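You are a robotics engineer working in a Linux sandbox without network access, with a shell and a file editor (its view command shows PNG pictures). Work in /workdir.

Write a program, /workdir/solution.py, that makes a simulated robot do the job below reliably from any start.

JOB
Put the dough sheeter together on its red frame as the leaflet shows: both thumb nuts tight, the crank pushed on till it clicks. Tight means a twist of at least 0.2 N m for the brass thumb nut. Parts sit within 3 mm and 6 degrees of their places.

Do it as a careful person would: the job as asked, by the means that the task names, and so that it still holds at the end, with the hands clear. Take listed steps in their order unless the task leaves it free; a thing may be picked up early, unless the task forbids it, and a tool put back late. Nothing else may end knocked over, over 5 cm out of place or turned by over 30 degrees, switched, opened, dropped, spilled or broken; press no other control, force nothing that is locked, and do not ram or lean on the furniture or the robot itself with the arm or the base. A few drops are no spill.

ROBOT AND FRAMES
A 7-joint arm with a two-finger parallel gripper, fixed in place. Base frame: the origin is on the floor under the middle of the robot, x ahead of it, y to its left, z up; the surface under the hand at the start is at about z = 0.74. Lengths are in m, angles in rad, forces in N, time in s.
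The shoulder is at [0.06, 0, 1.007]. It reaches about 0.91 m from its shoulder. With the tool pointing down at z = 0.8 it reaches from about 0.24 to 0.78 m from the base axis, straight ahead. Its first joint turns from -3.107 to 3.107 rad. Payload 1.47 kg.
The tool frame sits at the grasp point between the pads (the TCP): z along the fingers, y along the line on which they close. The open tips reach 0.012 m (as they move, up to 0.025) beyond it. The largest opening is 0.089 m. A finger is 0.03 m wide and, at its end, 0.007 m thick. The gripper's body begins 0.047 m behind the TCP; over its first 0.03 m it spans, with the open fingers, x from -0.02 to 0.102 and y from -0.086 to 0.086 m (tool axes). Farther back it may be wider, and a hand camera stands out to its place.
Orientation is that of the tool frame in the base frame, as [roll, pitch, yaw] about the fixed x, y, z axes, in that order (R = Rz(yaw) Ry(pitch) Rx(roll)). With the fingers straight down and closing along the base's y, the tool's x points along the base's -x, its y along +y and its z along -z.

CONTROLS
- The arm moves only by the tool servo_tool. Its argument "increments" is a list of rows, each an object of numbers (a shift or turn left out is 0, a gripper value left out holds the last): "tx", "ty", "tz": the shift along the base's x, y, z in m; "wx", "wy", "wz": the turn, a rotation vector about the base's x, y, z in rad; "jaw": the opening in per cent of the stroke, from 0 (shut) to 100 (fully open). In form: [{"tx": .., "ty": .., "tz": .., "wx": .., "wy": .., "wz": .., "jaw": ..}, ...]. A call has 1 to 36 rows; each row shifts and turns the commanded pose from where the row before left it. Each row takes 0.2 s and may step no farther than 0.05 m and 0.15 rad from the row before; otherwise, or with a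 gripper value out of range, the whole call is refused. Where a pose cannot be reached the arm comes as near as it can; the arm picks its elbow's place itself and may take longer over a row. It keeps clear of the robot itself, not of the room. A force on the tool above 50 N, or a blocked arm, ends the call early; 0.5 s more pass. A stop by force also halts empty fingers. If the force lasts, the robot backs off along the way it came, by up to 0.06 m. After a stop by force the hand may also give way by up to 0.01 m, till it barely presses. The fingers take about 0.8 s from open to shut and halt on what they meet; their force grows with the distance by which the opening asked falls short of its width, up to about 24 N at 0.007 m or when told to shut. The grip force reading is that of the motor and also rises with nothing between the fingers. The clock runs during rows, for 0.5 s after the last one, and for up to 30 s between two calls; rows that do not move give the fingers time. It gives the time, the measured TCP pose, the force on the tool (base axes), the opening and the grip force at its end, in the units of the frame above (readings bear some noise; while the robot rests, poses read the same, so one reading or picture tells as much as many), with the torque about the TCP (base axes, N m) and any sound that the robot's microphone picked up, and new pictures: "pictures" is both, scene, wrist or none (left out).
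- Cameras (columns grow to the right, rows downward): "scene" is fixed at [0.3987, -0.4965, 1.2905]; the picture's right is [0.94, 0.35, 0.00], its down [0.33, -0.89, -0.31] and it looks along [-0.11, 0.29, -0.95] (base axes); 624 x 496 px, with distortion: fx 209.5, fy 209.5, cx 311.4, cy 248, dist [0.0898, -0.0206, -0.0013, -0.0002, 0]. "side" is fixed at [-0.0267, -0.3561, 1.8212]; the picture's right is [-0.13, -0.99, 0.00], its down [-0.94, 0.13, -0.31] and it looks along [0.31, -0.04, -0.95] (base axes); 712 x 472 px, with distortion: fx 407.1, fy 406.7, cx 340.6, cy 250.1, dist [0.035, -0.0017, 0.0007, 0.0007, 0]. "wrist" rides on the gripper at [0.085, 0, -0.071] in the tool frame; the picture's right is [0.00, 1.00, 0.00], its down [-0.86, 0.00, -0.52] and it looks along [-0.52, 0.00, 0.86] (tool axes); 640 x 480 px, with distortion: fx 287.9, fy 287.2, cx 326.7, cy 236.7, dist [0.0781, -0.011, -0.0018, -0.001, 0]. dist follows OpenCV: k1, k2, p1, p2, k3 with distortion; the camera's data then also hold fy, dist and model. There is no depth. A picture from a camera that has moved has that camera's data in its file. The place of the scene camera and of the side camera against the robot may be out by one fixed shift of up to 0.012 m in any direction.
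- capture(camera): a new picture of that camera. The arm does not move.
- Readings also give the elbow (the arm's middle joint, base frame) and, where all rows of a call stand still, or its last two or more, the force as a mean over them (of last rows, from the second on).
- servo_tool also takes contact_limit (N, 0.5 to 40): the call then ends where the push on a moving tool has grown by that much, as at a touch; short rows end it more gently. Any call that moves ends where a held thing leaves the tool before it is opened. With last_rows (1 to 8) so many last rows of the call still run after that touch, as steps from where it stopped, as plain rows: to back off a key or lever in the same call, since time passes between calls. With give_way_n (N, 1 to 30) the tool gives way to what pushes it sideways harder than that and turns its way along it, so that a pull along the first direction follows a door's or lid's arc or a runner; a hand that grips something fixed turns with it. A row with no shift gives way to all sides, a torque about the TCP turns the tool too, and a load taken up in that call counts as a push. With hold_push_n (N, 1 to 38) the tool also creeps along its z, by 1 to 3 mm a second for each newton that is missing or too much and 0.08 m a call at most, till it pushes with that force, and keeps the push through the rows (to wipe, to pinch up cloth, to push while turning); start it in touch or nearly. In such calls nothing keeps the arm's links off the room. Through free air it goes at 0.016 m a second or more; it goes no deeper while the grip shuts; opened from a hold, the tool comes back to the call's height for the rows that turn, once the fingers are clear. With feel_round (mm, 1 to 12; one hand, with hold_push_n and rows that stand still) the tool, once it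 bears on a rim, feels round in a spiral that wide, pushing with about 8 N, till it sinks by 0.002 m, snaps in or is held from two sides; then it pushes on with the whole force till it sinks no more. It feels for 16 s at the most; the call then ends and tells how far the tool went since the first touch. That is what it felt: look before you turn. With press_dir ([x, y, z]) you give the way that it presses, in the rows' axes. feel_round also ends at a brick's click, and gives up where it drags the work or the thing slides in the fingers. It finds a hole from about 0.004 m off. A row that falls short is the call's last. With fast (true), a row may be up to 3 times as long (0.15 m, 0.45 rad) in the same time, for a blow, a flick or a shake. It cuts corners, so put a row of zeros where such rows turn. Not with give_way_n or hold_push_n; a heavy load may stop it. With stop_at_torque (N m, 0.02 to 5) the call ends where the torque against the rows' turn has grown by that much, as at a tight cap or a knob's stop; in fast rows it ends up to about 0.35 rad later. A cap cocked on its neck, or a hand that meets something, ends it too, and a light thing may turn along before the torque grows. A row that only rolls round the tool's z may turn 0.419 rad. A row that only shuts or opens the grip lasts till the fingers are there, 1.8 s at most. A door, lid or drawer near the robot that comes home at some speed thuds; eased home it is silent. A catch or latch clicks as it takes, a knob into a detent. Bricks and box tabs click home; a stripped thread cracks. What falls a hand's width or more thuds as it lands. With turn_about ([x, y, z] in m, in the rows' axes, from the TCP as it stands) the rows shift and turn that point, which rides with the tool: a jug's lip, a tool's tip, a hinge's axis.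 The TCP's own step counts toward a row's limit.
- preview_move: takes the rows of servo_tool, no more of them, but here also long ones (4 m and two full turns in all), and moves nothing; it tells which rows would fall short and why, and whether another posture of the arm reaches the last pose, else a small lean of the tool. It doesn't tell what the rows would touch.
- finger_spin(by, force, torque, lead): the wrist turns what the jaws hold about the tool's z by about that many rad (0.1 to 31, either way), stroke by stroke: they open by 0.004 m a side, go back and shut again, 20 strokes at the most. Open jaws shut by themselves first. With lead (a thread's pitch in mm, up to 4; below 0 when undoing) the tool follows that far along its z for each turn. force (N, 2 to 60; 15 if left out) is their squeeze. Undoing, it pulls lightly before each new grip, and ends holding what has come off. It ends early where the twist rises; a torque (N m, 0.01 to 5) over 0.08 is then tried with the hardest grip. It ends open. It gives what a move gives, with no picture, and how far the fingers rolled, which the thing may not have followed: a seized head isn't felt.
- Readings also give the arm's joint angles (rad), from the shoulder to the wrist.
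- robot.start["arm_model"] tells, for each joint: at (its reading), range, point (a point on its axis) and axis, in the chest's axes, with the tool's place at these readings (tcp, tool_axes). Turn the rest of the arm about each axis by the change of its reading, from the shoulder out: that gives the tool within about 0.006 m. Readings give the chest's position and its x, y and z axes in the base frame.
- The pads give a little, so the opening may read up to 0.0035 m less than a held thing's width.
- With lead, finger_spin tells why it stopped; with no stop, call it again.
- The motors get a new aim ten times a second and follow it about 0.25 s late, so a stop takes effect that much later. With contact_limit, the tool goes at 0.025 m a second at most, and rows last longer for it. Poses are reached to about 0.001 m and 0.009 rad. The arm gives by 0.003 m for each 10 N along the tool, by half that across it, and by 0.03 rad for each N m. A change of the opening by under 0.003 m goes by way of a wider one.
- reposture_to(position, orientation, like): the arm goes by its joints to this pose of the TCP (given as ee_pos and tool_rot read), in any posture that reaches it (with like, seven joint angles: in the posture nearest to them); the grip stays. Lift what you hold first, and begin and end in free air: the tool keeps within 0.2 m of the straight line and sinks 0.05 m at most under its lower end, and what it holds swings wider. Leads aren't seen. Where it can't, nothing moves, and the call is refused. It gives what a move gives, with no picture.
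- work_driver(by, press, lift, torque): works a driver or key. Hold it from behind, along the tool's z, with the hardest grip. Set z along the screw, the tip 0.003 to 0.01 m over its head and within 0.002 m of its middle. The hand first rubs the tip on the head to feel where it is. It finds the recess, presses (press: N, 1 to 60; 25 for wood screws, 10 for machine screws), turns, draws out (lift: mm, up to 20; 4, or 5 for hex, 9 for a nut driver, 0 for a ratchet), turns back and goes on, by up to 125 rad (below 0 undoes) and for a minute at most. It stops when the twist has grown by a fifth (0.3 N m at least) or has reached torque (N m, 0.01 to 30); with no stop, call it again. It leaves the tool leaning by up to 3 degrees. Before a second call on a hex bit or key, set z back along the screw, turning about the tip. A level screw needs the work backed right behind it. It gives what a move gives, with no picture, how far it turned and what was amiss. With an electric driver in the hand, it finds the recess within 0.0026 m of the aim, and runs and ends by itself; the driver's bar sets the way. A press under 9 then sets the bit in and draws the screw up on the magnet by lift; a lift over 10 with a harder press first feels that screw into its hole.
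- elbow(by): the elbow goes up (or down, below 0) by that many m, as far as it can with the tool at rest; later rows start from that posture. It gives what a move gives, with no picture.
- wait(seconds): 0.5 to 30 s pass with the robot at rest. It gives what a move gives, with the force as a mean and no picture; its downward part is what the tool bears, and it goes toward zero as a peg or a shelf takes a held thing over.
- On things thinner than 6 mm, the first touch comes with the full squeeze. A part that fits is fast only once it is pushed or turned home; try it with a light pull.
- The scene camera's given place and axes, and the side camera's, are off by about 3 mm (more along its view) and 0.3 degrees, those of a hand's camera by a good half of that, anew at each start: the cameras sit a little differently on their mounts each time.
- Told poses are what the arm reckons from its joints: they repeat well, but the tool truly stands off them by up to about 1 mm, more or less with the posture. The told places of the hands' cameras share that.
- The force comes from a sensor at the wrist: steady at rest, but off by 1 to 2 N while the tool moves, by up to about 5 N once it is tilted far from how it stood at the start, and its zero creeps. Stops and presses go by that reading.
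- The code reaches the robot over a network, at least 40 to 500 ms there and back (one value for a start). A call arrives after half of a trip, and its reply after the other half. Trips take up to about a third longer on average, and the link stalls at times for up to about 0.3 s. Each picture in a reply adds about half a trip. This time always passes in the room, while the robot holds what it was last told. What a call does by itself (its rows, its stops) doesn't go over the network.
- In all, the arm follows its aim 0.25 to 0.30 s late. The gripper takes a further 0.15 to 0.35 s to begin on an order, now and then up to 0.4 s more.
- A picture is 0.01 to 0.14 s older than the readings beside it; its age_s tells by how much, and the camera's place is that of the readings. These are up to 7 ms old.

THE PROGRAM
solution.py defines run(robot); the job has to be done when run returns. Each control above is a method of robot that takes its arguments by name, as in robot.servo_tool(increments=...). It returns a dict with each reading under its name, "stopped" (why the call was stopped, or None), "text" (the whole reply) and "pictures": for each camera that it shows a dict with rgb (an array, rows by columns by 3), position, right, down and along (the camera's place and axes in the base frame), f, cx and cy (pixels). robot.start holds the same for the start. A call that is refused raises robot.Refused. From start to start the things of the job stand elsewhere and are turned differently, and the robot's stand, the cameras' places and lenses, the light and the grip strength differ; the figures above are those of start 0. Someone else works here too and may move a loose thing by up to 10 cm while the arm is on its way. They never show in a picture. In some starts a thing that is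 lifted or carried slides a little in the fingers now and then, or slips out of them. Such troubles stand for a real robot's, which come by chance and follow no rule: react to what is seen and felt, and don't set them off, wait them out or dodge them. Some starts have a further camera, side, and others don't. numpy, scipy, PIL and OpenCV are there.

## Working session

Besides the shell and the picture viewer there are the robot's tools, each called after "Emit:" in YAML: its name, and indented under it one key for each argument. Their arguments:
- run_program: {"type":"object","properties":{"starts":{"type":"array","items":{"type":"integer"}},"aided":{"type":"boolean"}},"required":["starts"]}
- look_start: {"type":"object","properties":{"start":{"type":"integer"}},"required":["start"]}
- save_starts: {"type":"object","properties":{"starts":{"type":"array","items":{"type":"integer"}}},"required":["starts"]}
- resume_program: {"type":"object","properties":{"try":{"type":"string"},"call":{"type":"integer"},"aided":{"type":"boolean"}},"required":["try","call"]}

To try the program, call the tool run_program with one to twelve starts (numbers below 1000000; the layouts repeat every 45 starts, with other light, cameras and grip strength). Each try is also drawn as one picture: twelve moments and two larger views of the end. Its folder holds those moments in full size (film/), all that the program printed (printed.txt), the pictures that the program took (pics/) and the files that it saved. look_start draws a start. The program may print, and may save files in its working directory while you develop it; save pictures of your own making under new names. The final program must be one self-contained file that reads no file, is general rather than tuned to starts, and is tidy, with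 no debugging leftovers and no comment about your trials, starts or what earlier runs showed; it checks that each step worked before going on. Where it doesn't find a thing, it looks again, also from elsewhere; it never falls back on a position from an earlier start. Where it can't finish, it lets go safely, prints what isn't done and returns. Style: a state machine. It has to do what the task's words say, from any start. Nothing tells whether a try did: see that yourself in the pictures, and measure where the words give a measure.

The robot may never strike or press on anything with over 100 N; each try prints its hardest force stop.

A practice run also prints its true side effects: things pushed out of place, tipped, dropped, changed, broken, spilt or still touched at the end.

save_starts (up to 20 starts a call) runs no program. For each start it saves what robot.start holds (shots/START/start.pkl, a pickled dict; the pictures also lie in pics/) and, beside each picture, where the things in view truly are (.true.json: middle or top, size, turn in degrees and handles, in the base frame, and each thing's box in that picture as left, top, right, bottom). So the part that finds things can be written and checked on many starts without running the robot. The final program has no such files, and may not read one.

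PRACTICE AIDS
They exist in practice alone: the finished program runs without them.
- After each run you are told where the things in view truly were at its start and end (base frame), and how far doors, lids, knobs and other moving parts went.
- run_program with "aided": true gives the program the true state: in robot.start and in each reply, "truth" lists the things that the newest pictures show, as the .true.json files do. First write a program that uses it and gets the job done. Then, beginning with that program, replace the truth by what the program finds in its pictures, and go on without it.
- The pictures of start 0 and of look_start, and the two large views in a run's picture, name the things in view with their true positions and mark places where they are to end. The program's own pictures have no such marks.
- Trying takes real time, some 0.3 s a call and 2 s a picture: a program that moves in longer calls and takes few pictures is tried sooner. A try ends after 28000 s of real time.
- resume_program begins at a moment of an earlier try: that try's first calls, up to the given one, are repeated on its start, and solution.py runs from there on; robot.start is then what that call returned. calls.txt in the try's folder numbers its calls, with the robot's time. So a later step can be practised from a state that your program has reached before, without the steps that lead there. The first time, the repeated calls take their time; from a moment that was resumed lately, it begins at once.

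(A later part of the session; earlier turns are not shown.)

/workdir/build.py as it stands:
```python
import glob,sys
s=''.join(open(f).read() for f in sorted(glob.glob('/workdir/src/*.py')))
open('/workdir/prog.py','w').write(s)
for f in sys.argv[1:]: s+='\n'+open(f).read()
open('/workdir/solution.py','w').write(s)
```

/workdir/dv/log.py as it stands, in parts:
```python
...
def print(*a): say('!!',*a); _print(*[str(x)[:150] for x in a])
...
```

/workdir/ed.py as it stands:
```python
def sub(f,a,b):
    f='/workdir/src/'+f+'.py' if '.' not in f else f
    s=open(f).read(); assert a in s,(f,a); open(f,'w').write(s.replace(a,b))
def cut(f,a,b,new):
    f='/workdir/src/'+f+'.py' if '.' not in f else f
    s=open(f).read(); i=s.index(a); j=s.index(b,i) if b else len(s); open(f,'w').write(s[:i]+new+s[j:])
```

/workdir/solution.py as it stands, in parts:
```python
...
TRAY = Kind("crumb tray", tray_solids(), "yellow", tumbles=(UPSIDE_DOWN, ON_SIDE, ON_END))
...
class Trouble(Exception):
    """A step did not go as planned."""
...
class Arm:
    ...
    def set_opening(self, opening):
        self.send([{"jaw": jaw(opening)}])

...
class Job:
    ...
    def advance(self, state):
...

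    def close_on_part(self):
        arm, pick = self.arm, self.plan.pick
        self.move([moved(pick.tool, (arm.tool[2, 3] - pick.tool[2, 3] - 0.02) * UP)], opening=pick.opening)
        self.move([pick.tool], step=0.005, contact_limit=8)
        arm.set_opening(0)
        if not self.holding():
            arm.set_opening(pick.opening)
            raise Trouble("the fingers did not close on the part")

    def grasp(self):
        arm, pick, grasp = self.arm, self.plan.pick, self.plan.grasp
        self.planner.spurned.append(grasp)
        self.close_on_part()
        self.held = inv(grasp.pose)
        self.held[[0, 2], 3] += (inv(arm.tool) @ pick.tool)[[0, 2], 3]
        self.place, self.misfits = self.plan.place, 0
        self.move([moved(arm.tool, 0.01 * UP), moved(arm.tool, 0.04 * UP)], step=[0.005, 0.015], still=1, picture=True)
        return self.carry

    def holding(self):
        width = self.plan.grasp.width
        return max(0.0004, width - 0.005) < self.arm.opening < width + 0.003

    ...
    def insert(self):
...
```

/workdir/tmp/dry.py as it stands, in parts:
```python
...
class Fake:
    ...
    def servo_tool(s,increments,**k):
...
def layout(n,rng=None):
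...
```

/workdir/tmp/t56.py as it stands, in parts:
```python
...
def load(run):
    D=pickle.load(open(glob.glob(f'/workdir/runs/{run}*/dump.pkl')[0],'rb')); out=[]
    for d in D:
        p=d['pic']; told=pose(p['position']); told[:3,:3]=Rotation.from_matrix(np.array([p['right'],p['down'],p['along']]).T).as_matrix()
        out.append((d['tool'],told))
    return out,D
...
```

View /workdir/tmp/m36.png

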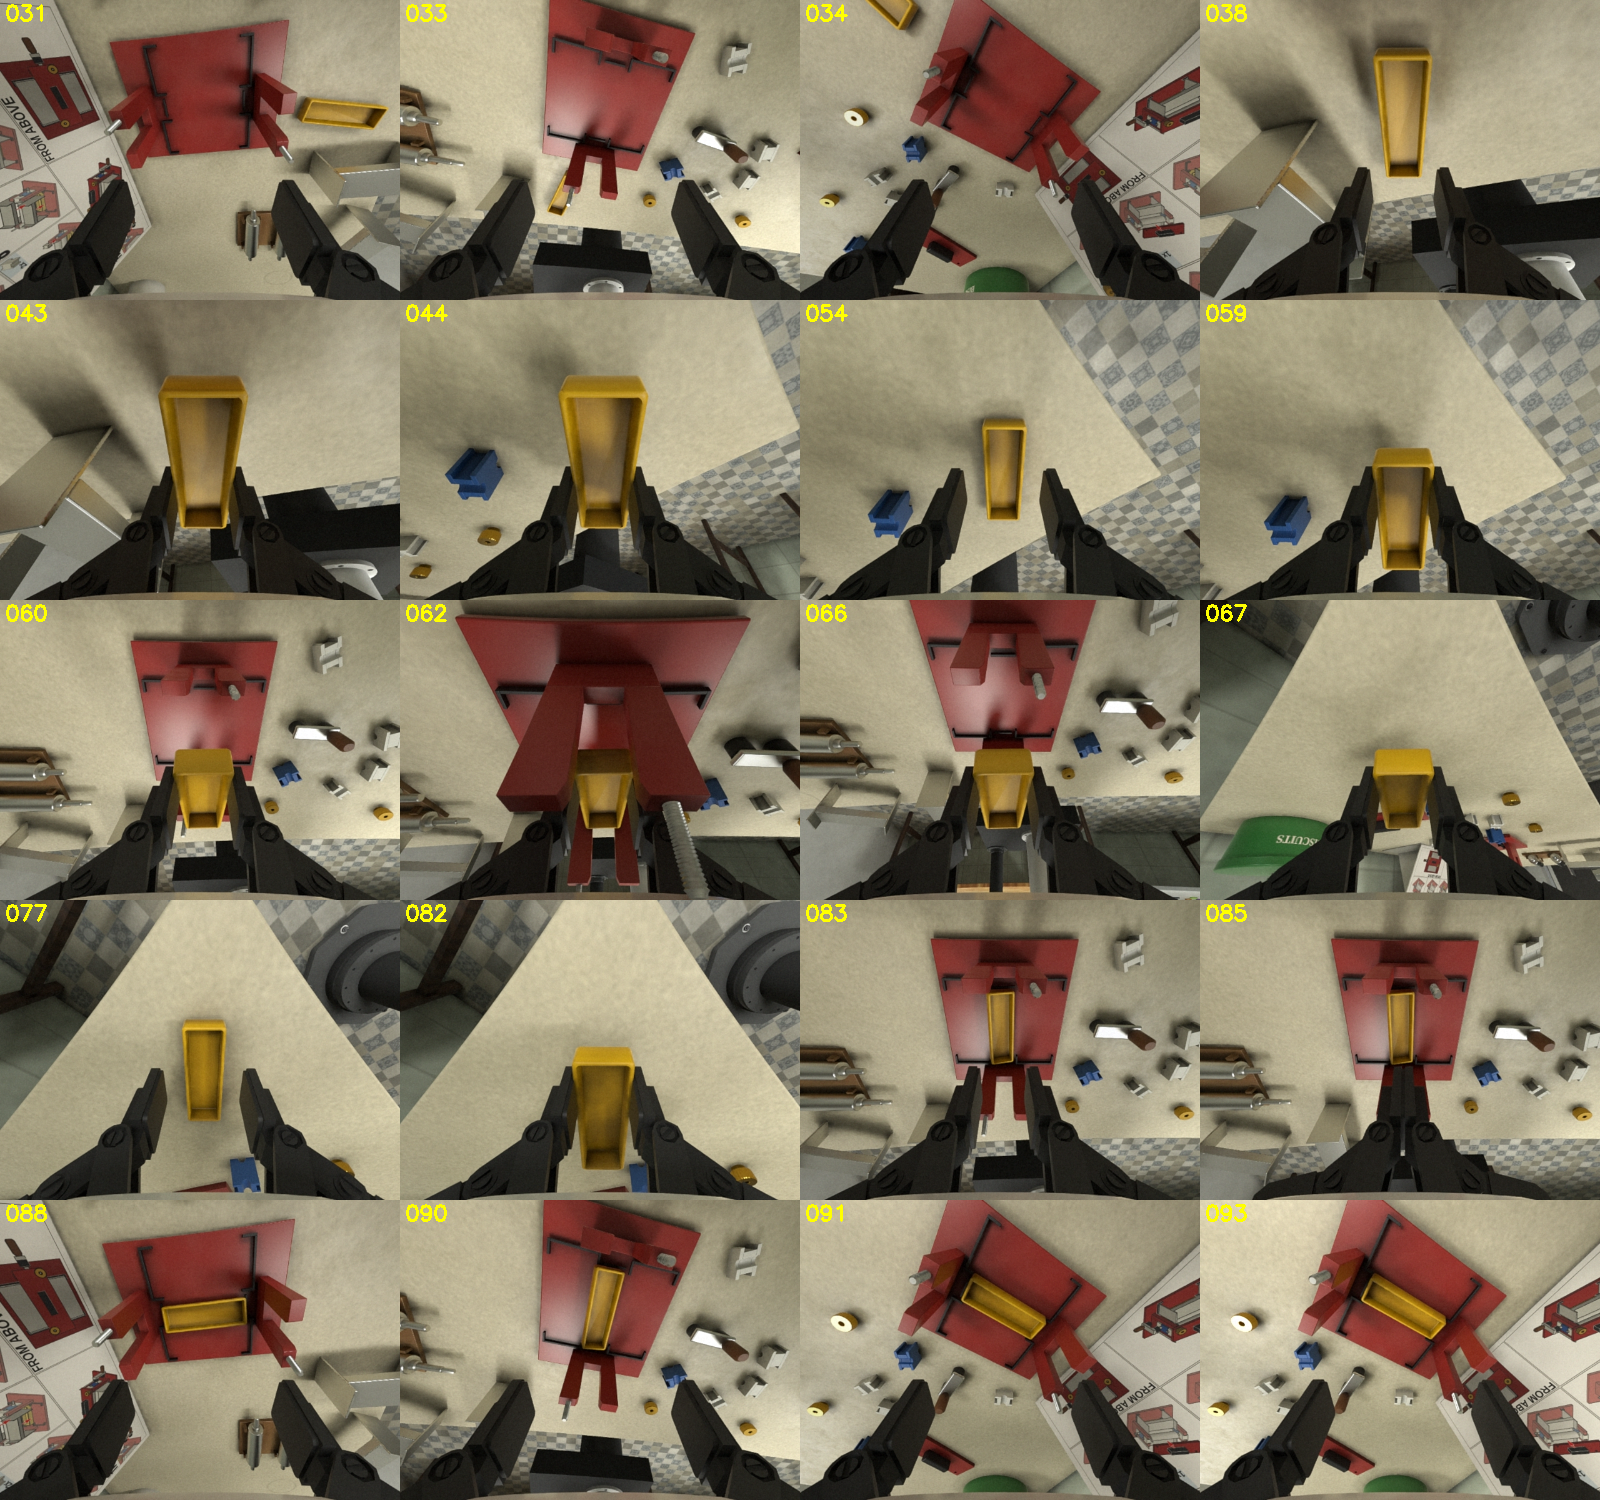

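```bash
cd /workdir; python3 - <<'E'
import cv2,numpy as np,json,glob
ims=[]
for n in (96,104,114,119,120,121,154,155,156,159,166):
    f=f'runs/054_start36/pics/{n:03d}_wrist.png'
    im=cv2.resize(cv2.imread(f),(400,300)); j=json.load(open(f.replace('.png','.json')))
    cv2.putText(im,str(n),(5,20),0,0.7,(0,255,255),2); ims.append(im)
    p,r,d,a=[np.array(j[k]) for k in('position','right','down','along')]
    x=-0.86*d-0.52*a; z=-0.52*d+0.86*a; t=p-0.085*x+0.071*z
    print(n,np.round(t*1000),np.round(z,2),np.round(r,2))
while len(ims)%4: ims.append(ims[0]*0)
cv2.imwrite('tmp/m36.png',np.vstack([np.hstack(ims[i:i+4]) for i in range(0,len(ims),4)]))
E
sed -n 68,100p runs/054_start36/calls.txt | tr '\n' ';'; sed -n '/def look_closely/,/def long_end/p' src/e_scene.py; sed -n '/def search_fallen/,/def refresh/p' src/e_scene.py | head -70
```

```text
96 [680.  89. 827.] [ 0. -0. -1.] [-0.06 -1.    0.  ]
104 [677.  90. 826.] [-0.  0. -1.] [-0.06 -1.   -0.  ]
114 [677.  90. 826.] [-0.   -0.   -1.01] [-0.06 -1.    0.  ]
119 [649.  91. 929.] [-0.   -0.01 -1.  ] [-0.98  0.18 -0.  ]
120 [649.  91. 929.] [-0.   -0.   -1.01] [ 0.15 -0.99  0.  ]
121 [649.  91. 929.] [ 0. -0. -1.] [ 0.89  0.46 -0.  ]
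154 [650.  91. 949.] [-0.    0.01 -1.  ] [-0.99  0.17  0.  ]
155 [649.  91. 949.] [-0.  0. -1.] [ 0.15 -0.99 -0.  ]
156 [650.  90. 949.] [-0.    0.01 -1.  ] [0.89 0.46 0.  ]
159 [679.  87. 827.] [-0. -0. -1.] [-0.07 -1.    0.  ]
166 [678.  87. 826.] [ 0. -0. -1.] [-0.07 -1.    0.  ]
68 203.5 s servo_tool;69 207.7 s servo_tool;70 211.8 s servo_tool;71 212.9 s elbow;72 213.8 s servo_tool;73 226.4 s servo_tool;74 227.8 s servo_tool;75 230.9 s servo_tool;76 232.7 s servo_tool;77 234.7 s servo_tool;78 236.2 s servo_tool;79 239.0 s servo_tool;80 240.8 s servo_tool;81 242.0 s servo_tool;82 245.2 s servo_tool;83 247.0 s servo_tool;84 249.0 s servo_tool;85 250.2 s servo_tool;86 253.2 s servo_tool;87 255.6 s servo_tool;88 257.8 s reposture_to;89 261.1 s servo_tool;90 262.3 s servo_tool;91 266.7 s servo_tool;92 297.6 s servo_tool;93 301.8 s servo_tool;94 306.0 s servo_tool;95 310.1 s servo_tool;96 341.0 s servo_tool;97 343.3 s servo_tool;98 346.3 s reposture_to;99 347.3 s servo_tool;100 349.0 s reposture_to;    def look_closely(self, part, view):
        """The best (rating, pose) for a known part in a close picture; a disturbed one may lie any way up."""
        kind, lyings = part.kind, [part.lying]
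        if kind is WHITE and abs(part.pose[2, 2]) > 0.99:
            lyings.append(part.lying @ NOTCH_OVER)
        level = shift(z=lowest(part.shape, part.pose) - TABLE_Z)
        tumbled = [level @ lying for lying in kind.tumbled] if part.disturbed else []
        self.things.remove(part)
        unturned = self.match(kind, part.middle, [view], lyings, 0.008, np.radians(np.arange(-9, 10, 3)))
        turned = self.match(kind, part.middle, [view], lyings + tumbled, 0.015 if tumbled else 0.008)
        self.things.append(part)
        return unturned if unturned[0] > turned[0] - 0.05 else turned

    def search(self, kind, count, views, least):
        """Adds up to count further things of this kind, and gives them."""
        lyings = kind.usual
        level = apply(lyings[0], kind.shape.inner)[:, 2].mean()
        found, tried, spare, reach = [], {}, 3, 0.5
        depth = 0.005 if kind in (REST, DRIVE, IDLER) else 0.0
        while len(found) < count:
            for spot in self.seeds(kind, views, level, count + spare):
                if all(np.linalg.norm(spot - other) > 0.006 for other in tried):
                    tried[tuple(spot)] = self.match(kind, spot, views, lyings, 0.005 + reach * kind.shape.radius)
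            good = {spot: rating for spot, (rating, T) in tried.items()
                    if rating > least and self.has_room(kind, T, depth) and self.on_table(kind, T)}
            if spare < 10 and max(good.values(), default=0) < 0.45:
                spare, reach, tried = 10, 0.8, {}
            elif good:
                self.log.append((kind, sorted(good.values())[::-1]))
                found.append(self.add(kind, tried.pop(max(good, key=good.get))[1]))
            else:
                break
        return found

    def has_room(self, kind, T, depth):
        """Whether such a thing at T would stand clear of the known ones, but for this depth."""
        return not any(gap(kind.shape, T, thing.shape, thing.pose) < -depth or thing.kind is kind
                       and np.linalg.norm(apply(T, kind.shape.middle) - thing.middle) < 0.015 for thing in self.things)

    def on_table(self, kind, T):
        """Whether a thing with no colour of its own lies inside the table's edge, which can look much like it."""
        cells = ((apply(T, kind.shape.inner)[:, :2] - MAP_CORNER) / MAP_CELL).astype(int)
        columns, rows = np.clip(cells, 0, np.subtract(MAP_SIZE, 1)).T
        return kind.tint != "any" or self.top[rows, columns].mean() > 0.9

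    def buried(self, kind, T):
        """The share of such a thing at T that would lie inside known ones."""
        points = apply(T, kind.shape.inner)
        return np.any([t.shape.depth(apply(inv(t.pose), points)) > 0 for t in self.things], axis=0).mean()

    def refresh(self, views, near):
        """Follows the loose things round a spot, where a falling part may have nudged them."""
        for thing in self.things[1:]:
            if thing.seat is None and thing.kind is not LEAFLET and (
                    np.linalg.norm((thing.middle - near)[:2]) < thing.shape.radius + 0.1):
                index = self.things.index(thing)
                del self.things[index]
                rating, place = self.match(thing.kind, thing.middle, views, [thing.lying], 0.02,
                                           np.radians(np.arange(-21, 22, 3)))
                blockers = self.blockers(thing)
                if rating > max(0.3, self.rating(thing.kind, thing.pose, views, blockers) + 0.08):
                    thing.pose = place
                self.things.insert(index, thing)

    def levels(self, spot):
        """The heights over the table of the surfaces at a spot on which something could lie."""
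        heights = np.arange(0.0005, 0.17, 0.001)
        points = np.c_[np.tile(spot[:2], (len(heights), 1)), TABLE_Z + heights]
        solid = np.any([t.shape.depth(apply(inv(t.pose), points)) > -0.0005 for t in self.things], axis=0)
        return [heights[n] - 0.0005 for n in range(len(heights) - 15)
                if (n == 0 or solid[n - 1]) and not solid[n:n + 15].any()]

    def judged(self, kind, T, views):
        """The rating for a fallen thing at T, less where little of it would show or it would have no room."""
        if not self.has_room(kind, T, np.inf) or self.buried(kind, T) > 0.2 or lowest(kind.shape, T) < TABLE_Z - 0.003:
            return -1.0
        blockers = self.blockers(middle=apply(T, kind.shape.middle))
        shown = sum(sorted(view.outline(kind.shape, T, blockers).share for view in views)[-2:])
        doubt = 0.3 * ramp(-shown, -1.3, -0.7) + (0.0 if self.has_room(kind, T, 0.002) else 0.1)
        return min(self.rating(kind, T, views, blockers), backing(kind.shape, T, views, blockers).rating + 0.12) - doubt

    def lying_flat(self, kind, views, spots):
        """Likely poses for a thing that lies level at one of the spots."""
        return [self.match(kind, spot, views, [shift(z=level) @ lying for level in self.levels(spot)
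                                               for lying in kind.tumbled])[1] for spot in spots]

    def lying_anyhow(self, kind, views, near):
        """Likely poses round a spot for a long thing, which may lean on others or lie high on them."""
        shape, step = kind.shape, 0.006
        rests = [(0, height) for height in np.arange(0, 0.14, 0.012)] + list(itertools.product((12, 24, 36, 50), (0, 0.012)))
        yaws = np.linspace(0, 2 * np.pi, round(3.7 * shape.radius / step), endpoint=False)
        lyings = [shift(z=height) @ kind.lying(rot_y(np.radians(slope)) @ lying)
                  for slope, height in rests for lying in kind.tumbled]
        starts = [shift(*near[:2]) @ rot_z(yaw) @ lying
                  for lying in lyings for yaw in yaws if yaw <= kind.span_of_yaws(lying)]
        found = scan(shape, starts, views, grid_of(0.11, step), step)
        free = itertools.islice((T for _, T in found if self.buried(kind, T) < 0.3), 20)
        return [fit(shape, T, views, kind.freedom(0.008, 0.15), self.blockers(middle=near), (9, 7, 5, 4)) for T in free]

    def search_fallen(self, kind, views, near):
        """The best (rating, pose) for a thing that lies anyhow, on the table or on other things."""
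        def best_of(places):
            results = [(-1.0, None)]
            for T in places:
                blockers = self.blockers(middle=apply(T, kind.shape.middle))
                loose = fit(kind.shape, T, views, kind.freedom(0.005, 0.2), blockers, (5, 4, 3, 3, 2, 2, 1.5, 1.5))
                results += [(self.judged(kind, T, views), T), (self.judged(kind, loose, views) - 0.04, loose)]
            return max(results, key=first)

        level = TABLE_Z + min(kind.shape.high - kind.shape.low) / 2
        spots = np.vstack([self.seeds(kind, views, level + lift, 5) for lift in (0.0, 0.012)])
        spots = [spot for n, spot in enumerate(spots) if all(np.linalg.norm(spot - other) > 0.008 for other in spots[:n])]
        best = best_of(self.lying_flat(kind, views, spots))
        if best[0] >= 0.38 or near is None or not views:
            return best
        if kind.shape.radius > 0.055:
            return max(best, best_of(self.lying_anyhow(kind, views, near)), key=first)
        spots = near[:2] + grid_of(0.09, 0.008 + 0.55 * kind.shape.radius)[:, :2]
        return max(best, best_of(self.lying_flat(kind, views, spots)), key=first)

    def add(self, kind, place):
        """Lists a thing; the table round it then counts as free of unknown things."""
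        self.things.append(Thing(kind, place))
        cells = cv2.convexHull(((apply(place, kind.shape.corners)[:, :2] - MAP_CORNER) / MAP_CELL).astype(np.int32))
        cv2.fillConvexPoly(self.bare, cells, 1)
        cv2.polylines(self.bare, [cells], True, 1, round((0.04 + min(kind.shape.high[2], 0.06)) / MAP_CELL))
        self.bare &= self.top
        return self.things[-1]

    def loose(self, kind):
        return [thing for thing in self.things if thing.kind is kind and thing.seat is None]

    def find_parts(self, views):
        """Adds what is still unknown of the things laid out; tells whether all parts are known."""
        counts = {TIN: 1, BRIDGE: 1, TRAY: 1, BLUE: 2, NUT: 2, DRIVE: 1, IDLER: 1, REST: 1, FEED: 2, CRANK: 1, WHITE: 4}
        for kind, count in counts.items():
            if kind is DRIVE:
                self.find_rollers([roller for roller in (DRIVE, IDLER) if not self.loose(roller)], views)
            elif kind is not IDLER:
                self.search(kind, count - len(self.loose(kind)), views, least=0.15 if kind in (TIN, REST) else 0.3)
        return all(len(self.loose(kind)) >= count for kind, count in counts.items() if kind not in (TIN, REST))

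    def find_leaflet(self, views, beyond):
        """The leaflet stands somewhere beyond this point, seen from the robot."""
        results = []
        for bearing in heading(beyond) + np.radians([-30, -15, 0, 15, 30]):
            spot = beyond[:2] + 0.25 * np.array([np.cos(bearing), np.sin(bearing)])
            results.append(self.match(LEAFLET, spot, views, LEAFLET.usual, 0.12,
                                      bearing + np.radians(np.arange(-7, 8, 1.75))))
        rating, T = max(results, key=first)
        self.log.append((LEAFLET, [rating]))
        if rating > 0.3:
            self.add(LEAFLET, T)

    def long_end(self, roller, views):
    def search_fallen(self, kind, views, near):
        """The best (rating, pose) for a thing that lies anyhow, on the table or on other things."""
        def best_of(places):
            results = [(-1.0, None)]
            for T in places:
                blockers = self.blockers(middle=apply(T, kind.shape.middle))
                loose = fit(kind.shape, T, views, kind.freedom(0.005, 0.2), blockers, (5, 4, 3, 3, 2, 2, 1.5, 1.5))
                results += [(self.judged(kind, T, views), T), (self.judged(kind, loose, views) - 0.04, loose)]
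            return max(results, key=first)

        level = TABLE_Z + min(kind.shape.high - kind.shape.low) / 2
        spots = np.vstack([self.seeds(kind, views, level + lift, 5) for lift in (0.0, 0.012)])
        spots = [spot for n, spot in enumerate(spots) if all(np.linalg.norm(spot - other) > 0.008 for other in spots[:n])]
        best = best_of(self.lying_flat(kind, views, spots))
        if best[0] >= 0.38 or near is None or not views:
            return best
        if kind.shape.radius > 0.055:
            return max(best, best_of(self.lying_anyhow(kind, views, near)), key=first)
        spots = near[:2] + grid_of(0.09, 0.008 + 0.55 * kind.shape.radius)[:, :2]
        return max(best, best_of(self.lying_flat(kind, views, spots)), key=first)

    def add(self, kind, place):
        """Lists a thing; the table round it then counts as free of unknown things."""
        self.things.append(Thing(kind, place))
        cells = cv2.convexHull(((apply(place, kind.shape.corners)[:, :2] - MAP_CORNER) / MAP_CELL).astype(np.int32))
        cv2.fillConvexPoly(self.bare, cells, 1)
        cv2.polylines(self.bare, [cells], True, 1, round((0.04 + min(kind.shape.high[2], 0.06)) / MAP_CELL))
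        self.bare &= self.top
        return self.things[-1]

    def loose(self, kind):
        return [thing for thing in self.things if thing.kind is kind and thing.seat is None]

    def find_parts(self, views):
        """Adds what is still unknown of the things laid out; tells whether all parts are known."""
        counts = {TIN: 1, BRIDGE: 1, TRAY: 1, BLUE: 2, NUT: 2, DRIVE: 1, IDLER: 1, REST: 1, FEED: 2, CRANK: 1, WHITE: 4}
        for kind, count in counts.items():
            if kind is DRIVE:
                self.find_rollers([roller for roller in (DRIVE, IDLER) if not self.loose(roller)], views)
            elif kind is not IDLER:
                self.search(kind, count - len(self.loose(kind)), views, least=0.15 if kind in (TIN, REST) else 0.3)
        return all(len(self.loose(kind)) >= count for kind, count in counts.items() if kind not in (TIN, REST))

    def find_leaflet(self, views, beyond):
        """The leaflet stands somewhere beyond this point, seen from the robot."""
        results = []
        for bearing in heading(beyond) + np.radians([-30, -15, 0, 15, 30]):
            spot = beyond[:2] + 0.25 * np.array([np.cos(bearing), np.sin(bearing)])
            results.append(self.match(LEAFLET, spot, views, LEAFLET.usual, 0.12,
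                                      bearing + np.radians(np.arange(-7, 8, 1.75))))
        rating, T = max(results, key=first)
        self.log.append((LEAFLET, [rating]))
        if rating > 0.3:
            self.add(LEAFLET, T)

    def long_end(self, roller, views):
        """The better (rating, pose) for the drive roller's long end at one end of this roller."""
        options = []
        for T in (roller.pose, roller.pose @ HALF_TURN):
            marks = np.array([view.support(DRIVE_END, T, [(IDLER.shape, T)] + self.blockers(roller)) for view in views])
            options.append((marks[:, 0] @ marks[:, 1] / (marks[:, 1].sum() + 0.3), T))
        return max(options, key=first)

    def find_rollers(self, wanted, views):
        """Finds rollers by their bodies, then tells the long one by its end."""
        rollers = self.search(IDLER, len(wanted), views, least=0.2)
        if DRIVE in wanted and rollers:
            rating, T, roller = max(((*self.long_end(roller, views), roller) for roller in rollers), key=first)
            self.log.append((DRIVE, [rating]))
            if rating > 0 or len(rollers) == len(wanted):
```

View /workdir/tmp/m36.png

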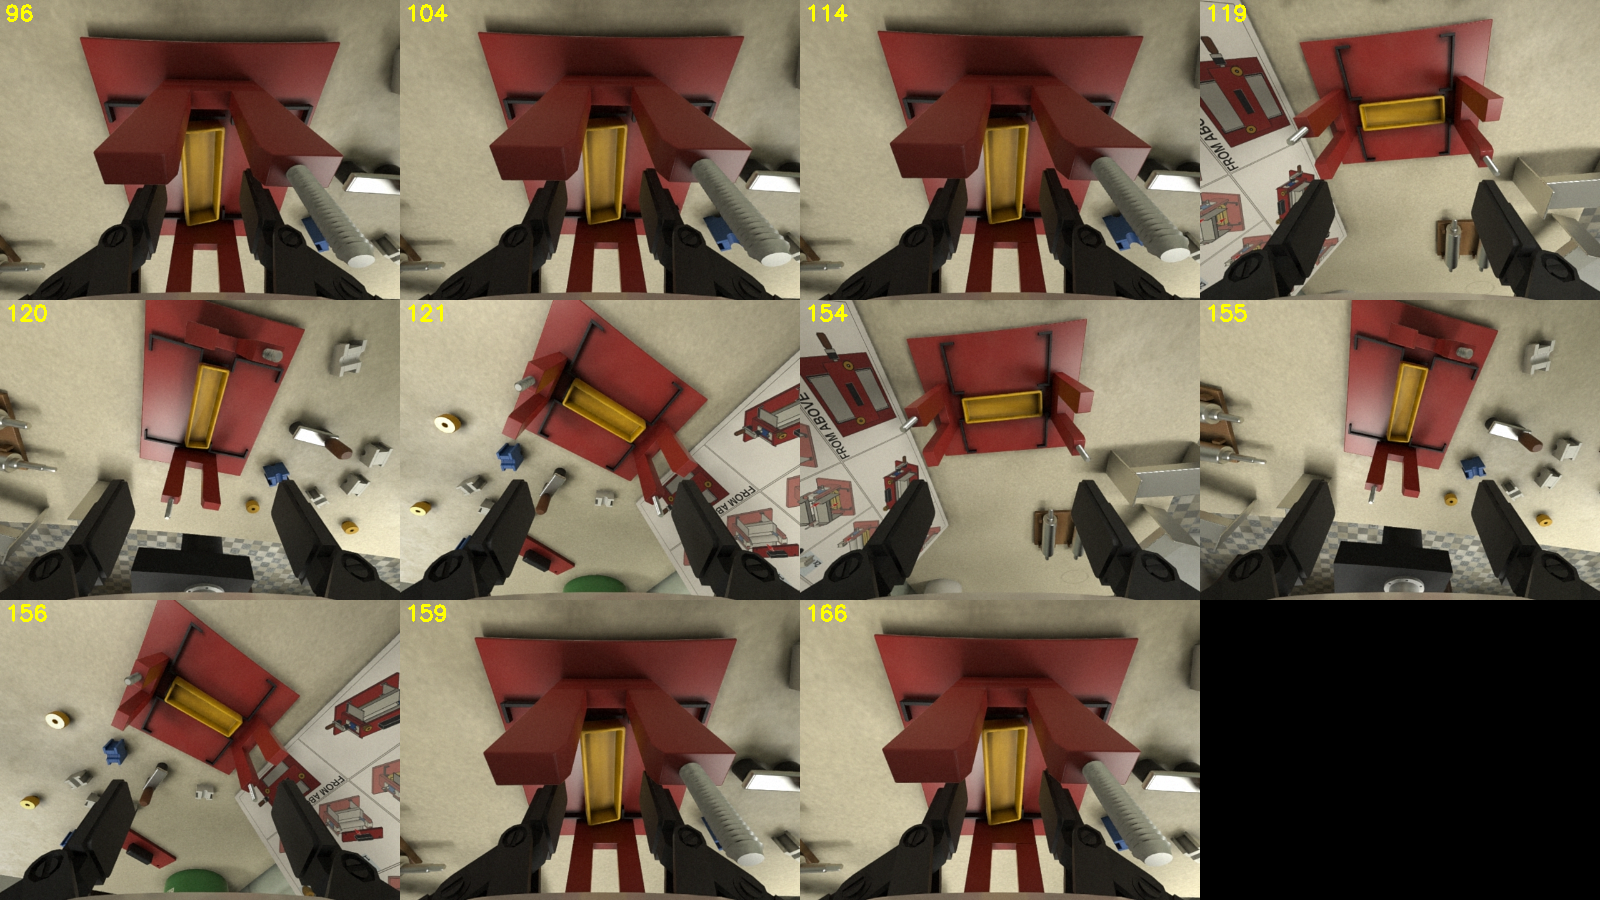

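```bash
cd /workdir; cat > tmp/e4.py <<'E'
import sys; sys.path.insert(0,'/workdir')
from ed import *
sub('h_job','''        arm.set_opening(0)
        if not self.holding():
            arm.set_opening(pick.opening)
''','''        arm.set_opening(0)
        askew = self.part.disturbed and 0.002 < arm.opening - self.plan.grasp.width < 0.009
        if askew:
            self.plan = self.plan._replace(grasp=self.plan.grasp._replace(width=arm.opening - 0.001))
        if not self.holding():
            arm.set_opening(pick.opening)
''')
sub('h_job','''    def close_on_part(self):
''','''    def close_on_part(self):
        """Grips the part; tells whether it sits askew between the pads, as a fallen one may."""
''')
sub('h_job','''            raise Trouble("the fingers did not close on the part")
''','''            raise Trouble("the fingers did not close on the part")
        return askew
''')
sub('h_job','''        self.planner.spurned.append(grasp)
        self.close_on_part()
''','''        self.planner.spurned.append(grasp)
        askew = self.close_on_part()
''')
sub('h_job','self.place, self.misfits = self.plan.place, 0','self.place, self.misfits = self.plan.place, 2 if askew else 0')
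sub('h_job','''        return max(0.0004, width - 0.005) < self.arm.opening < width + 0.003''','''        return max(0.0004, width - 0.008 * 0 - 0.005) < self.arm.opening < width + 0.003''')
sub('h_job','width - 0.008 * 0 - 0.005','width - 0.005')
sub('h_job','0.002 < arm.opening - self.plan.grasp.width < 0.009','0.003 <= arm.opening - self.plan.grasp.width < 0.009')
sub('h_job','''width=arm.opening - 0.001))''','''width=arm.opening - 0.002))''')
E
python3 tmp/e4.py; python3 build.py; cat > tmp/sol_probe.py <<'E'
def run(robot):
    s=robot.start; print(s['ee_pos'],s['gripper_width'],s['wrist_force'])
    r=robot.servo_tool(increments=[{'tz':0.005}]*2+[{'tz':0.015}]*2+[{'tx':0.0}],pictures='wrist'); print(r['ee_pos'],r['gripper_width'],r['wrist_force'],r['stopped'])
    r=robot.servo_tool(increments=[{'tz':0.03}]*3+[{'tx':0.0}]*3); print(r['ee_pos'],r['gripper_width'],r['wrist_force'],r['stopped'])
E
cp tmp/sol_probe.py solution.py; cat > tmp/d33.py <<'E'
from dry import *
job=layout(1); r=job.arm.robot; job.sized_up=True
for t in job.scene.things: t.disturbed=t.kind is TRAY
base=Fake.servo_tool; n=[0]
def servo(s,increments,**k):
    out=base(s,increments,**k)
    if increments[0].get('jaw')==0 and n[0]==0: n[0]=1; s.w+=0.0045; out['gripper_width']=s.w
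    return out
Fake.servo_tool=servo
S.print=lambda *a:sys.stdout.write(str(a)+'\n')
state=job.choose
for _ in range(16):
    sys.stdout.write(state.__name__+' '); state=job.advance(state)
E
cd tmp; OMP_NUM_THREADS=1 timeout 60 python3 d33.py
```

```text
choose approach grasp carry set_down release choose approach grasp carry align lean_in release check tick_off choose 
```

Emit:
resume_program:
  try: "054_start36"
  call: 77

```text
start 36: the program ran to its end; ended at 238 s after 2 calls; force stops 0; side effects: sheeter tray is still touched; picture: runs/055_start36/film.png
truly, at the start (base frame, m): sheeter frame middle [0.651, 0.087, 0.81], turned -4.0 degrees; crumb tray middle [0.452, 0.141, 0.749], turned 163.0 degrees; long drive roller middle [0.525, 0.411, 0.763], turned -6.0 degrees; short roller middle [0.598, 0.415, 0.763], turned -6.0 degrees; white bearing block middle [0.507, -0.147, 0.75], turned -39.0 degrees; white bearing block middle [0.548, -0.194, 0.75], turned -90.0 degrees; blue gap block middle [0.553, -0.05, 0.756], turned -154.0 degrees; feed table middle [0.412, 0.239, 0.781], turned -2.0 degrees; white bearing block middle [0.733, -0.07, 0.75], turned 111.0 degrees; white bearing block middle [0.611, -0.189, 0.75], turned -76.0 degrees; blue gap block middle [0.502, -0.381, 0.756], turned -141.0 degrees; feed table middle [0.4, 0.431, 0.781], turned -117.0 degrees; top bridge middle [0.683, -0.32, 0.755], turned -24.0 degrees; brass thumb nut middle [0.462, -0.036, 0.748], turned 7.0 degrees; brass thumb nut middle [0.437, -0.249, 0.748], turned 24.0 degrees; crank middle [0.621, -0.096, 0.771], turned -102.0 degrees
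truly, at the end (base frame, m): sheeter frame middle [0.651, 0.087, 0.81], turned -4.0 degrees; crumb tray middle [0.651, 0.091, 0.895], turned 176.0 degrees; long drive roller middle [0.525, 0.411, 0.763], turned -6.0 degrees; short roller middle [0.598, 0.415, 0.763], turned -6.0 degrees; white bearing block middle [0.507, -0.147, 0.75], turned -39.0 degrees; white bearing block middle [0.548, -0.194, 0.75], turned -90.0 degrees; blue gap block middle [0.553, -0.05, 0.756], turned -154.0 degrees; feed table middle [0.412, 0.239, 0.781], turned -2.0 degrees; white bearing block middle [0.733, -0.07, 0.75], turned 111.0 degrees; white bearing block middle [0.611, -0.189, 0.75], turned -76.0 degrees; blue gap block middle [0.532, -0.335, 0.756], turned -123.0 degrees; feed table middle [0.4, 0.431, 0.781], turned -117.0 degrees; top bridge middle [0.683, -0.32, 0.755], turned -24.0 degrees; brass thumb nut middle [0.462, -0.036, 0.748], turned 7.0 degrees; brass thumb nut middle [0.437, -0.249, 0.748], turned 24.0 degrees; crank middle [0.633, -0.077, 0.771], turned -97.0 degrees
[0.6769, 0.0902, 0.7793] 0.0381 [0.2, 0.4, 0.3]
[0.6774, 0.09, 0.8196] 0.0381 [0.3, 0.2, -0.5] None
[0.6775, 0.0895, 0.9092] 0.0381 [0.1, 0.3, -0.3] None
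```

```bash
cd /workdir; python3 clean.py; grep -n "def close_on_part" -A30 solution.py; cp solution.py sol_clean_056.py; cp -r src src_bak_056
```

```text
2199 lines
1886:    def close_on_part(self):
1887-        """Grips the part; tells whether it sits askew between the pads, as a fallen one may."""
1888-        arm, pick = self.arm, self.plan.pick
1889-        self.move([moved(pick.tool, (arm.tool[2, 3] - pick.tool[2, 3] - 0.02) * UP)], opening=pick.opening)
1890-        self.move([pick.tool], step=0.005, contact_limit=8)
1891-        arm.set_opening(0)
1892-        askew = self.part.disturbed and 0.003 <= arm.opening - self.plan.grasp.width < 0.009
1893-        if askew:
1894-            self.plan = self.plan._replace(grasp=self.plan.grasp._replace(width=arm.opening - 0.002))
1895-        if not self.holding():
1896-            arm.set_opening(pick.opening)
1897-            raise Trouble("the fingers did not close on the part")
1898-        return askew
1899-
1900-    def grasp(self):
1901-        arm, pick, grasp = self.arm, self.plan.pick, self.plan.grasp
1902-        self.planner.spurned.append(grasp)
1903-        askew = self.close_on_part()
1904-        self.held = inv(grasp.pose)
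1905-        self.held[[0, 2], 3] += (inv(arm.tool) @ pick.tool)[[0, 2], 3]
1906-        self.place, self.misfits = self.plan.place, 2 if askew else 0
1907-        self.move([moved(arm.tool, 0.01 * UP), moved(arm.tool, 0.04 * UP)], step=[0.005, 0.015], still=1, picture=True)
1908-        return self.carry
1909-
1910-    def holding(self):
1911-        width = self.plan.grasp.width
1912-        return max(0.0004, width - 0.005) < self.arm.opening < width + 0.003
1913-
1914-    # ------------------------------------------------------------ states: putting it in place
1915-
1916-    def carry(self):
```

```bash
cd /workdir && wc -l solution.py && cmp solution.py sol_clean_056.py && python3 -c "import ast;ast.parse(open('solution.py').read());print('ok')"
```

```text
2198 solution.py
ok
```

Emit:
run_program:
  starts: [38,39,40,41]

```text
start 38: the program ran to its end; ended at 1282 s after 351 calls; force stops 0; side effects: none; picture: runs/056_start38/film.png
truly, at the start (base frame, m): sheeter frame middle [0.633, 0.016, 0.81], turned 14.0 degrees; crumb tray middle [0.4, -0.045, 0.749], turned 12.0 degrees; long drive roller middle [0.652, 0.285, 0.763], turned -22.0 degrees; short roller middle [0.723, 0.269, 0.763], turned -22.0 degrees; white bearing block middle [0.433, 0.041, 0.75], turned -52.0 degrees; white bearing block middle [0.53, -0.276, 0.75], turned -91.0 degrees; blue gap block middle [0.535, -0.155, 0.756], turned -31.0 degrees; feed table middle [0.47, 0.222, 0.781], turned 47.0 degrees; white bearing block middle [0.416, -0.368, 0.75], turned -179.0 degrees; white bearing block middle [0.544, -0.41, 0.75], turned -90.0 degrees; blue gap block middle [0.395, -0.246, 0.756], turned -133.0 degrees; feed table middle [0.511,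 0.378, 0.781], turned 17.0 degrees; top bridge middle [0.624, -0.317, 0.755], turned -95.0 degrees; brass thumb nut middle [0.445, -0.148, 0.748], turned 79.0 degrees; brass thumb nut middle [0.454, -0.237, 0.748], turned 66.0 degrees; crank middle [0.745, -0.319, 0.771], turned 59.0 degrees
truly, at the end (base frame, m): sheeter frame middle [0.633, 0.016, 0.81], turned 14.0 degrees; crumb tray middle [0.634, 0.016, 0.761], turned 14.0 degrees; long drive roller middle [0.624, 0.014, 0.804], turned -76.0 degrees; short roller middle [0.632, 0.016, 0.835], turned 104.0 degrees; white bearing block middle [0.711, 0.036, 0.794], turned 14.0 degrees; white bearing block middle [0.555, -0.004, 0.845], turned -166.0 degrees; blue gap block middle [0.711, 0.036, 0.82], turned -166.0 degrees; feed table middle [0.622, 0.065, 0.793], turned 14.0 degrees; white bearing block middle [0.556, -0.003, 0.794], turned -166.0 degrees; white bearing block middle [0.711, 0.036, 0.845], turned -166.0 degrees; blue gap block middle [0.555, -0.004, 0.82], turned -166.0 degrees; feed table middle [0.646, -0.033, 0.793], turned -166.0 degrees; top bridge middle [0.634, 0.017, 0.871], turned 14.0 degrees; brass thumb nut middle [0.716, 0.013, 0.872], turned 8.0 degrees; brass thumb nut middle [0.55, 0.019, 0.872], turned 85.0 degrees; crank middle [0.508, -0.016, 0.783], turned -69.0 degrees
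blue block, insert: it did not reach its seat
blue block, insert: it did not reach its seat
white block, carry: stopped in row 16: the held thing left the tool; the commanded pose is now the measured one
the sheeter is put together

start 39: the program ran to its end; ended at 1221 s after 305 calls; force stops 0; side effects: none; picture: runs/056_start39/film.png
truly, at the start (base frame, m): sheeter frame middle [0.474, 0.114, 0.81], turned -84.0 degrees; crumb tray middle [0.265, -0.235, 0.749], turned -71.0 degrees; long drive roller middle [0.483, 0.409, 0.763], turned 13.0 degrees; short roller middle [0.55, 0.437, 0.763], turned 13.0 degrees; white bearing block middle [0.522, -0.097, 0.75], turned 22.0 degrees; white bearing block middle [0.424, -0.244, 0.75], turned -73.0 degrees; blue gap block middle [0.337, 0.126, 0.756], turned -41.0 degrees; feed table middle [0.366, 0.411, 0.781], turned 107.0 degrees; white bearing block middle [0.244, -0.041, 0.75], turned -172.0 degrees; white bearing block middle [0.334, -0.225, 0.75], turned -104.0 degrees; blue gap block middle [0.32, 0.02, 0.756], turned 160.0 degrees; feed table middle [0.255, 0.454, 0.781], turned -108.0 degrees; top bridge middle [0.547, -0.228, 0.755], turned 48.0 degrees; brass thumb nut middle [0.257, -0.379, 0.748], turned 34.0 degrees; brass thumb nut middle [0.308, -0.135, 0.748], turned 150.0 degrees; crank middle [0.446, -0.056, 0.771], turned -152.0 degrees
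truly, at the end (base frame, m): sheeter frame middle [0.474, 0.114, 0.81], turned -84.0 degrees; crumb tray middle [0.475, 0.114, 0.761], turned 96.0 degrees; long drive roller middle [0.475, 0.105, 0.804], turned -174.0 degrees; short roller middle [0.474, 0.115, 0.835], turned 6.0 degrees; white bearing block middle [0.482, 0.035, 0.794], turned 96.0 degrees; white bearing block middle [0.466, 0.194, 0.845], turned -84.0 degrees; blue gap block middle [0.466, 0.194, 0.82], turned -84.0 degrees; feed table middle [0.524, 0.119, 0.793], turned 96.0 degrees; white bearing block middle [0.465, 0.194, 0.794], turned -84.0 degrees; white bearing block middle [0.482, 0.035, 0.845], turned -84.0 degrees; blue gap block middle [0.483, 0.034, 0.82], turned 96.0 degrees; feed table middle [0.425, 0.109, 0.793], turned -84.0 degrees; top bridge middle [0.474, 0.114, 0.871], turned 96.0 degrees; brass thumb nut middle [0.489, 0.196, 0.872], turned 106.0 degrees; brass thumb nut middle [0.46, 0.032, 0.872], turned 174.0 degrees; crank middle [0.488, -0.014, 0.783], turned 20.0 degrees
the sheeter is put together

start 40: the program ran to its end; ended at 1217 s after 321 calls; force stops 0; side effects: none; picture: runs/056_start40/film.png
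truly, at the start (base frame, m): sheeter frame middle [0.458, -0.05, 0.81], turned -90.0 degrees; crumb tray middle [0.281, -0.037, 0.749], turned -71.0 degrees; long drive roller middle [0.494, 0.22, 0.763], turned -5.0 degrees; short roller middle [0.566, 0.224, 0.763], turned -5.0 degrees; white bearing block middle [0.319, -0.248, 0.75], turned 24.0 degrees; white bearing block middle [0.437, -0.319, 0.75], turned -107.0 degrees; blue gap block middle [0.225, -0.381, 0.756], turned -176.0 degrees; feed table middle [0.298, 0.187, 0.781], turned -49.0 degrees; white bearing block middle [0.334, -0.499, 0.75], turned 158.0 degrees; white bearing block middle [0.293, -0.315, 0.75], turned -58.0 degrees; blue gap block middle [0.28, -0.432, 0.756], turned -16.0 degrees; feed table middle [0.348, 0.327, 0.781], turned -23.0 degrees; top bridge middle [0.605, -0.368, 0.755], turned 156.0 degrees; brass thumb nut middle [0.507, -0.212, 0.748], turned -140.0 degrees; brass thumb nut middle [0.415, -0.491, 0.748], turned 176.0 degrees; crank middle [0.596, -0.096, 0.771], turned -131.0 degrees
truly, at the end (base frame, m): sheeter frame middle [0.458, -0.05, 0.81], turned -90.0 degrees; crumb tray middle [0.459, -0.05, 0.761], turned -90.0 degrees; long drive roller middle [0.458, -0.06, 0.804], turned 180.0 degrees; short roller middle [0.458, -0.05, 0.835], turned 180.0 degrees; white bearing block middle [0.458, 0.031, 0.794], turned 90.0 degrees; white bearing block middle [0.458, 0.031, 0.845], turned -90.0 degrees; blue gap block middle [0.458, -0.13, 0.82], turned -91.0 degrees; feed table middle [0.409, -0.05, 0.793], turned -90.0 degrees; white bearing block middle [0.458, -0.13, 0.794], turned -90.0 degrees; white bearing block middle [0.458, -0.13, 0.845],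 turned -90.0 degrees; blue gap block middle [0.458, 0.031, 0.82], turned 90.0 degrees; feed table middle [0.508, -0.05, 0.793], turned -89.0 degrees; top bridge middle [0.458, -0.051, 0.871], turned 90.0 degrees; brass thumb nut middle [0.435, -0.13, 0.872], turned -170.0 degrees; brass thumb nut middle [0.481, 0.03, 0.872], turned -133.0 degrees; crank middle [0.458, -0.179, 0.783], turned 2.0 degrees
long drive roller, carry: it left the fingers
feed table, align: stopped in row 31: the force on the tool changed by as much as was asked; the commanded pose now lies on the row's line, as far along as the tool got
the sheeter is put together

start 41: the program ran to its end; ended at 1380 s after 342 calls; force stops 0; side effects: none; picture: runs/056_start41/film.png
truly, at the start (base frame, m): sheeter frame middle [0.525, 0.139, 0.81], turned 93.0 degrees; crumb tray middle [0.322, 0.179, 0.749], turned -82.0 degrees; long drive roller middle [0.564, 0.422, 0.763], turned 1.0 degrees; short roller middle [0.635, 0.434, 0.763], turned 1.0 degrees; white bearing block middle [0.398, 0.018, 0.75], turned 80.0 degrees; white bearing block middle [0.35, -0.098, 0.75], turned -116.0 degrees; blue gap block middle [0.311, 0.018, 0.756], turned 173.0 degrees; feed table middle [0.36, 0.333, 0.781], turned 42.0 degrees; white bearing block middle [0.28, -0.154, 0.75], turned -147.0 degrees; white bearing block middle [0.415, -0.251, 0.75], turned -67.0 degrees; blue gap block middle [0.402, -0.353, 0.756], turned 89.0 degrees; feed table middle [0.39, 0.474, 0.781], turned 139.0 degrees; top bridge middle [0.564, -0.201, 0.755], turned 140.0 degrees; brass thumb nut middle [0.584, -0.327, 0.748], turned 168.0 degrees; brass thumb nut middle [0.587, -0.022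, 0.748], turned -34.0 degrees; crank middle [0.33, -0.292, 0.771], turned -93.0 degrees
truly, at the end (base frame, m): sheeter frame middle [0.525, 0.139, 0.81], turned 93.0 degrees; crumb tray middle [0.526, 0.14, 0.761], turned 93.0 degrees; long drive roller middle [0.526, 0.13, 0.804], turned -177.0 degrees; short roller middle [0.525, 0.14, 0.835], turned 3.0 degrees; white bearing block middle [0.53, 0.06, 0.794], turned 93.0 degrees; white bearing block middle [0.529, 0.06, 0.845], turned -87.0 degrees; blue gap block middle [0.522, 0.22, 0.82], turned 93.0 degrees; feed table middle [0.476, 0.137, 0.793], turned 93.0 degrees; white bearing block middle [0.522, 0.22, 0.794], turned -87.0 degrees; white bearing block middle [0.522, 0.219, 0.845], turned -87.0 degrees; blue gap block middle [0.529, 0.059, 0.82], turned 93.0 degrees; feed table middle [0.575, 0.142, 0.793], turned 93.0 degrees; top bridge middle [0.526, 0.14, 0.871], turned -87.0 degrees; brass thumb nut middle [0.506, 0.058, 0.872], turned 180.0 degrees; brass thumb nut middle [0.544, 0.22, 0.872], turned 38.0 degrees; crank middle [0.533, 0.01, 0.783], turned 4.0 degrees
blue block, carry: stopped in row 9: the held thing left the tool; the commanded pose is now the measured one
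blue block, carry: stopped in row 13: the held thing left the tool; the commanded pose is now the measured one
the sheeter is put together
```

```bash
cd /workdir; cmp solution.py sol_clean_056.py && echo same; for s in 38 39 40 41; do echo == $s; ls runs/056_start$s | tr '\n' ' '; echo; grep -n -i -E "finger_spin|click|thud|crack" runs/056_start$s/calls.txt | cut -c1-260 | tail -14; done; grep -n -E "finger_spin|click|TIGHT|torque" solution.py | head -40
```

```text
same
== 38
calls.txt film film.png pics printed.txt solution.py 
279:279 893.2 s finger_spin
285:285 971.3 s finger_spin
306:306 1080.5 s finger_spin
312:312 1157.2 s finger_spin
318:318 1197.8 s finger_spin
== 39
calls.txt film film.png pics printed.txt solution.py 
228:228 733.5 s finger_spin
234:234 811.8 s finger_spin
240:240 903.7 s finger_spin
246:246 944.8 s finger_spin
264:264 1049.2 s finger_spin
270:270 1128.5 s finger_spin
== 40
calls.txt film film.png pics printed.txt solution.py 
251:251 774.6 s finger_spin
257:257 850.3 s finger_spin
263:263 931.9 s finger_spin
279:279 1026.0 s finger_spin
285:285 1103.8 s finger_spin
291:291 1146.7 s finger_spin
== 41
calls.txt film film.png pics printed.txt solution.py 
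277:277 932.3 s finger_spin
283:283 1010.6 s finger_spin
289:289 1091.5 s finger_spin
312:312 1205.9 s finger_spin
318:318 1286.1 s finger_spin
324:324 1332.3 s finger_spin
1062:        """The torque on the tool about the upright."""
1063:        return self.reply["ft_torque"][2]
1098:        return self.call(self.robot.finger_spin, **options)
1443:NUT_TORQUE, NUT_TRIAL, NUT_TIGHT = 0.35, 0.28, 0.25
2036:        if any(self.spin_nut() >= NUT_TIGHT or self.twist_borne() >= NUT_TIGHT for _ in range(6)):
2047:        stopped = self.arm.spin(by=20, lead=THREAD_PITCH_MM, torque=NUT_TORQUE) or ""
2049:        return NUT_TORQUE if "rose to the torque" in stopped else float(slipping[1]) if slipping else 0.0
2063:                             stop_at_torque=max(0.1, NUT_TRIAL + unloaded - arm.twist))
2064:        twist = NUT_TRIAL if "torque grew" in (stopped or "") else arm.twist - unloaded
2069:        """Pushes the crank onto the roller's end till it clicks."""
2072:        if not self.clicked() and 0.004 < self.height() < entry + 0.005:
2075:            if not self.clicked() and self.height() < entry - 0.003:
2077:        if not self.clicked() and not self.holds_fast():
2078:            raise Trouble("it did not click")
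2081:    def clicked(self):
2082:        return self.height() < 0.004 and any(sound in self.arm.sounds for sound in ("snap", "click"))
```

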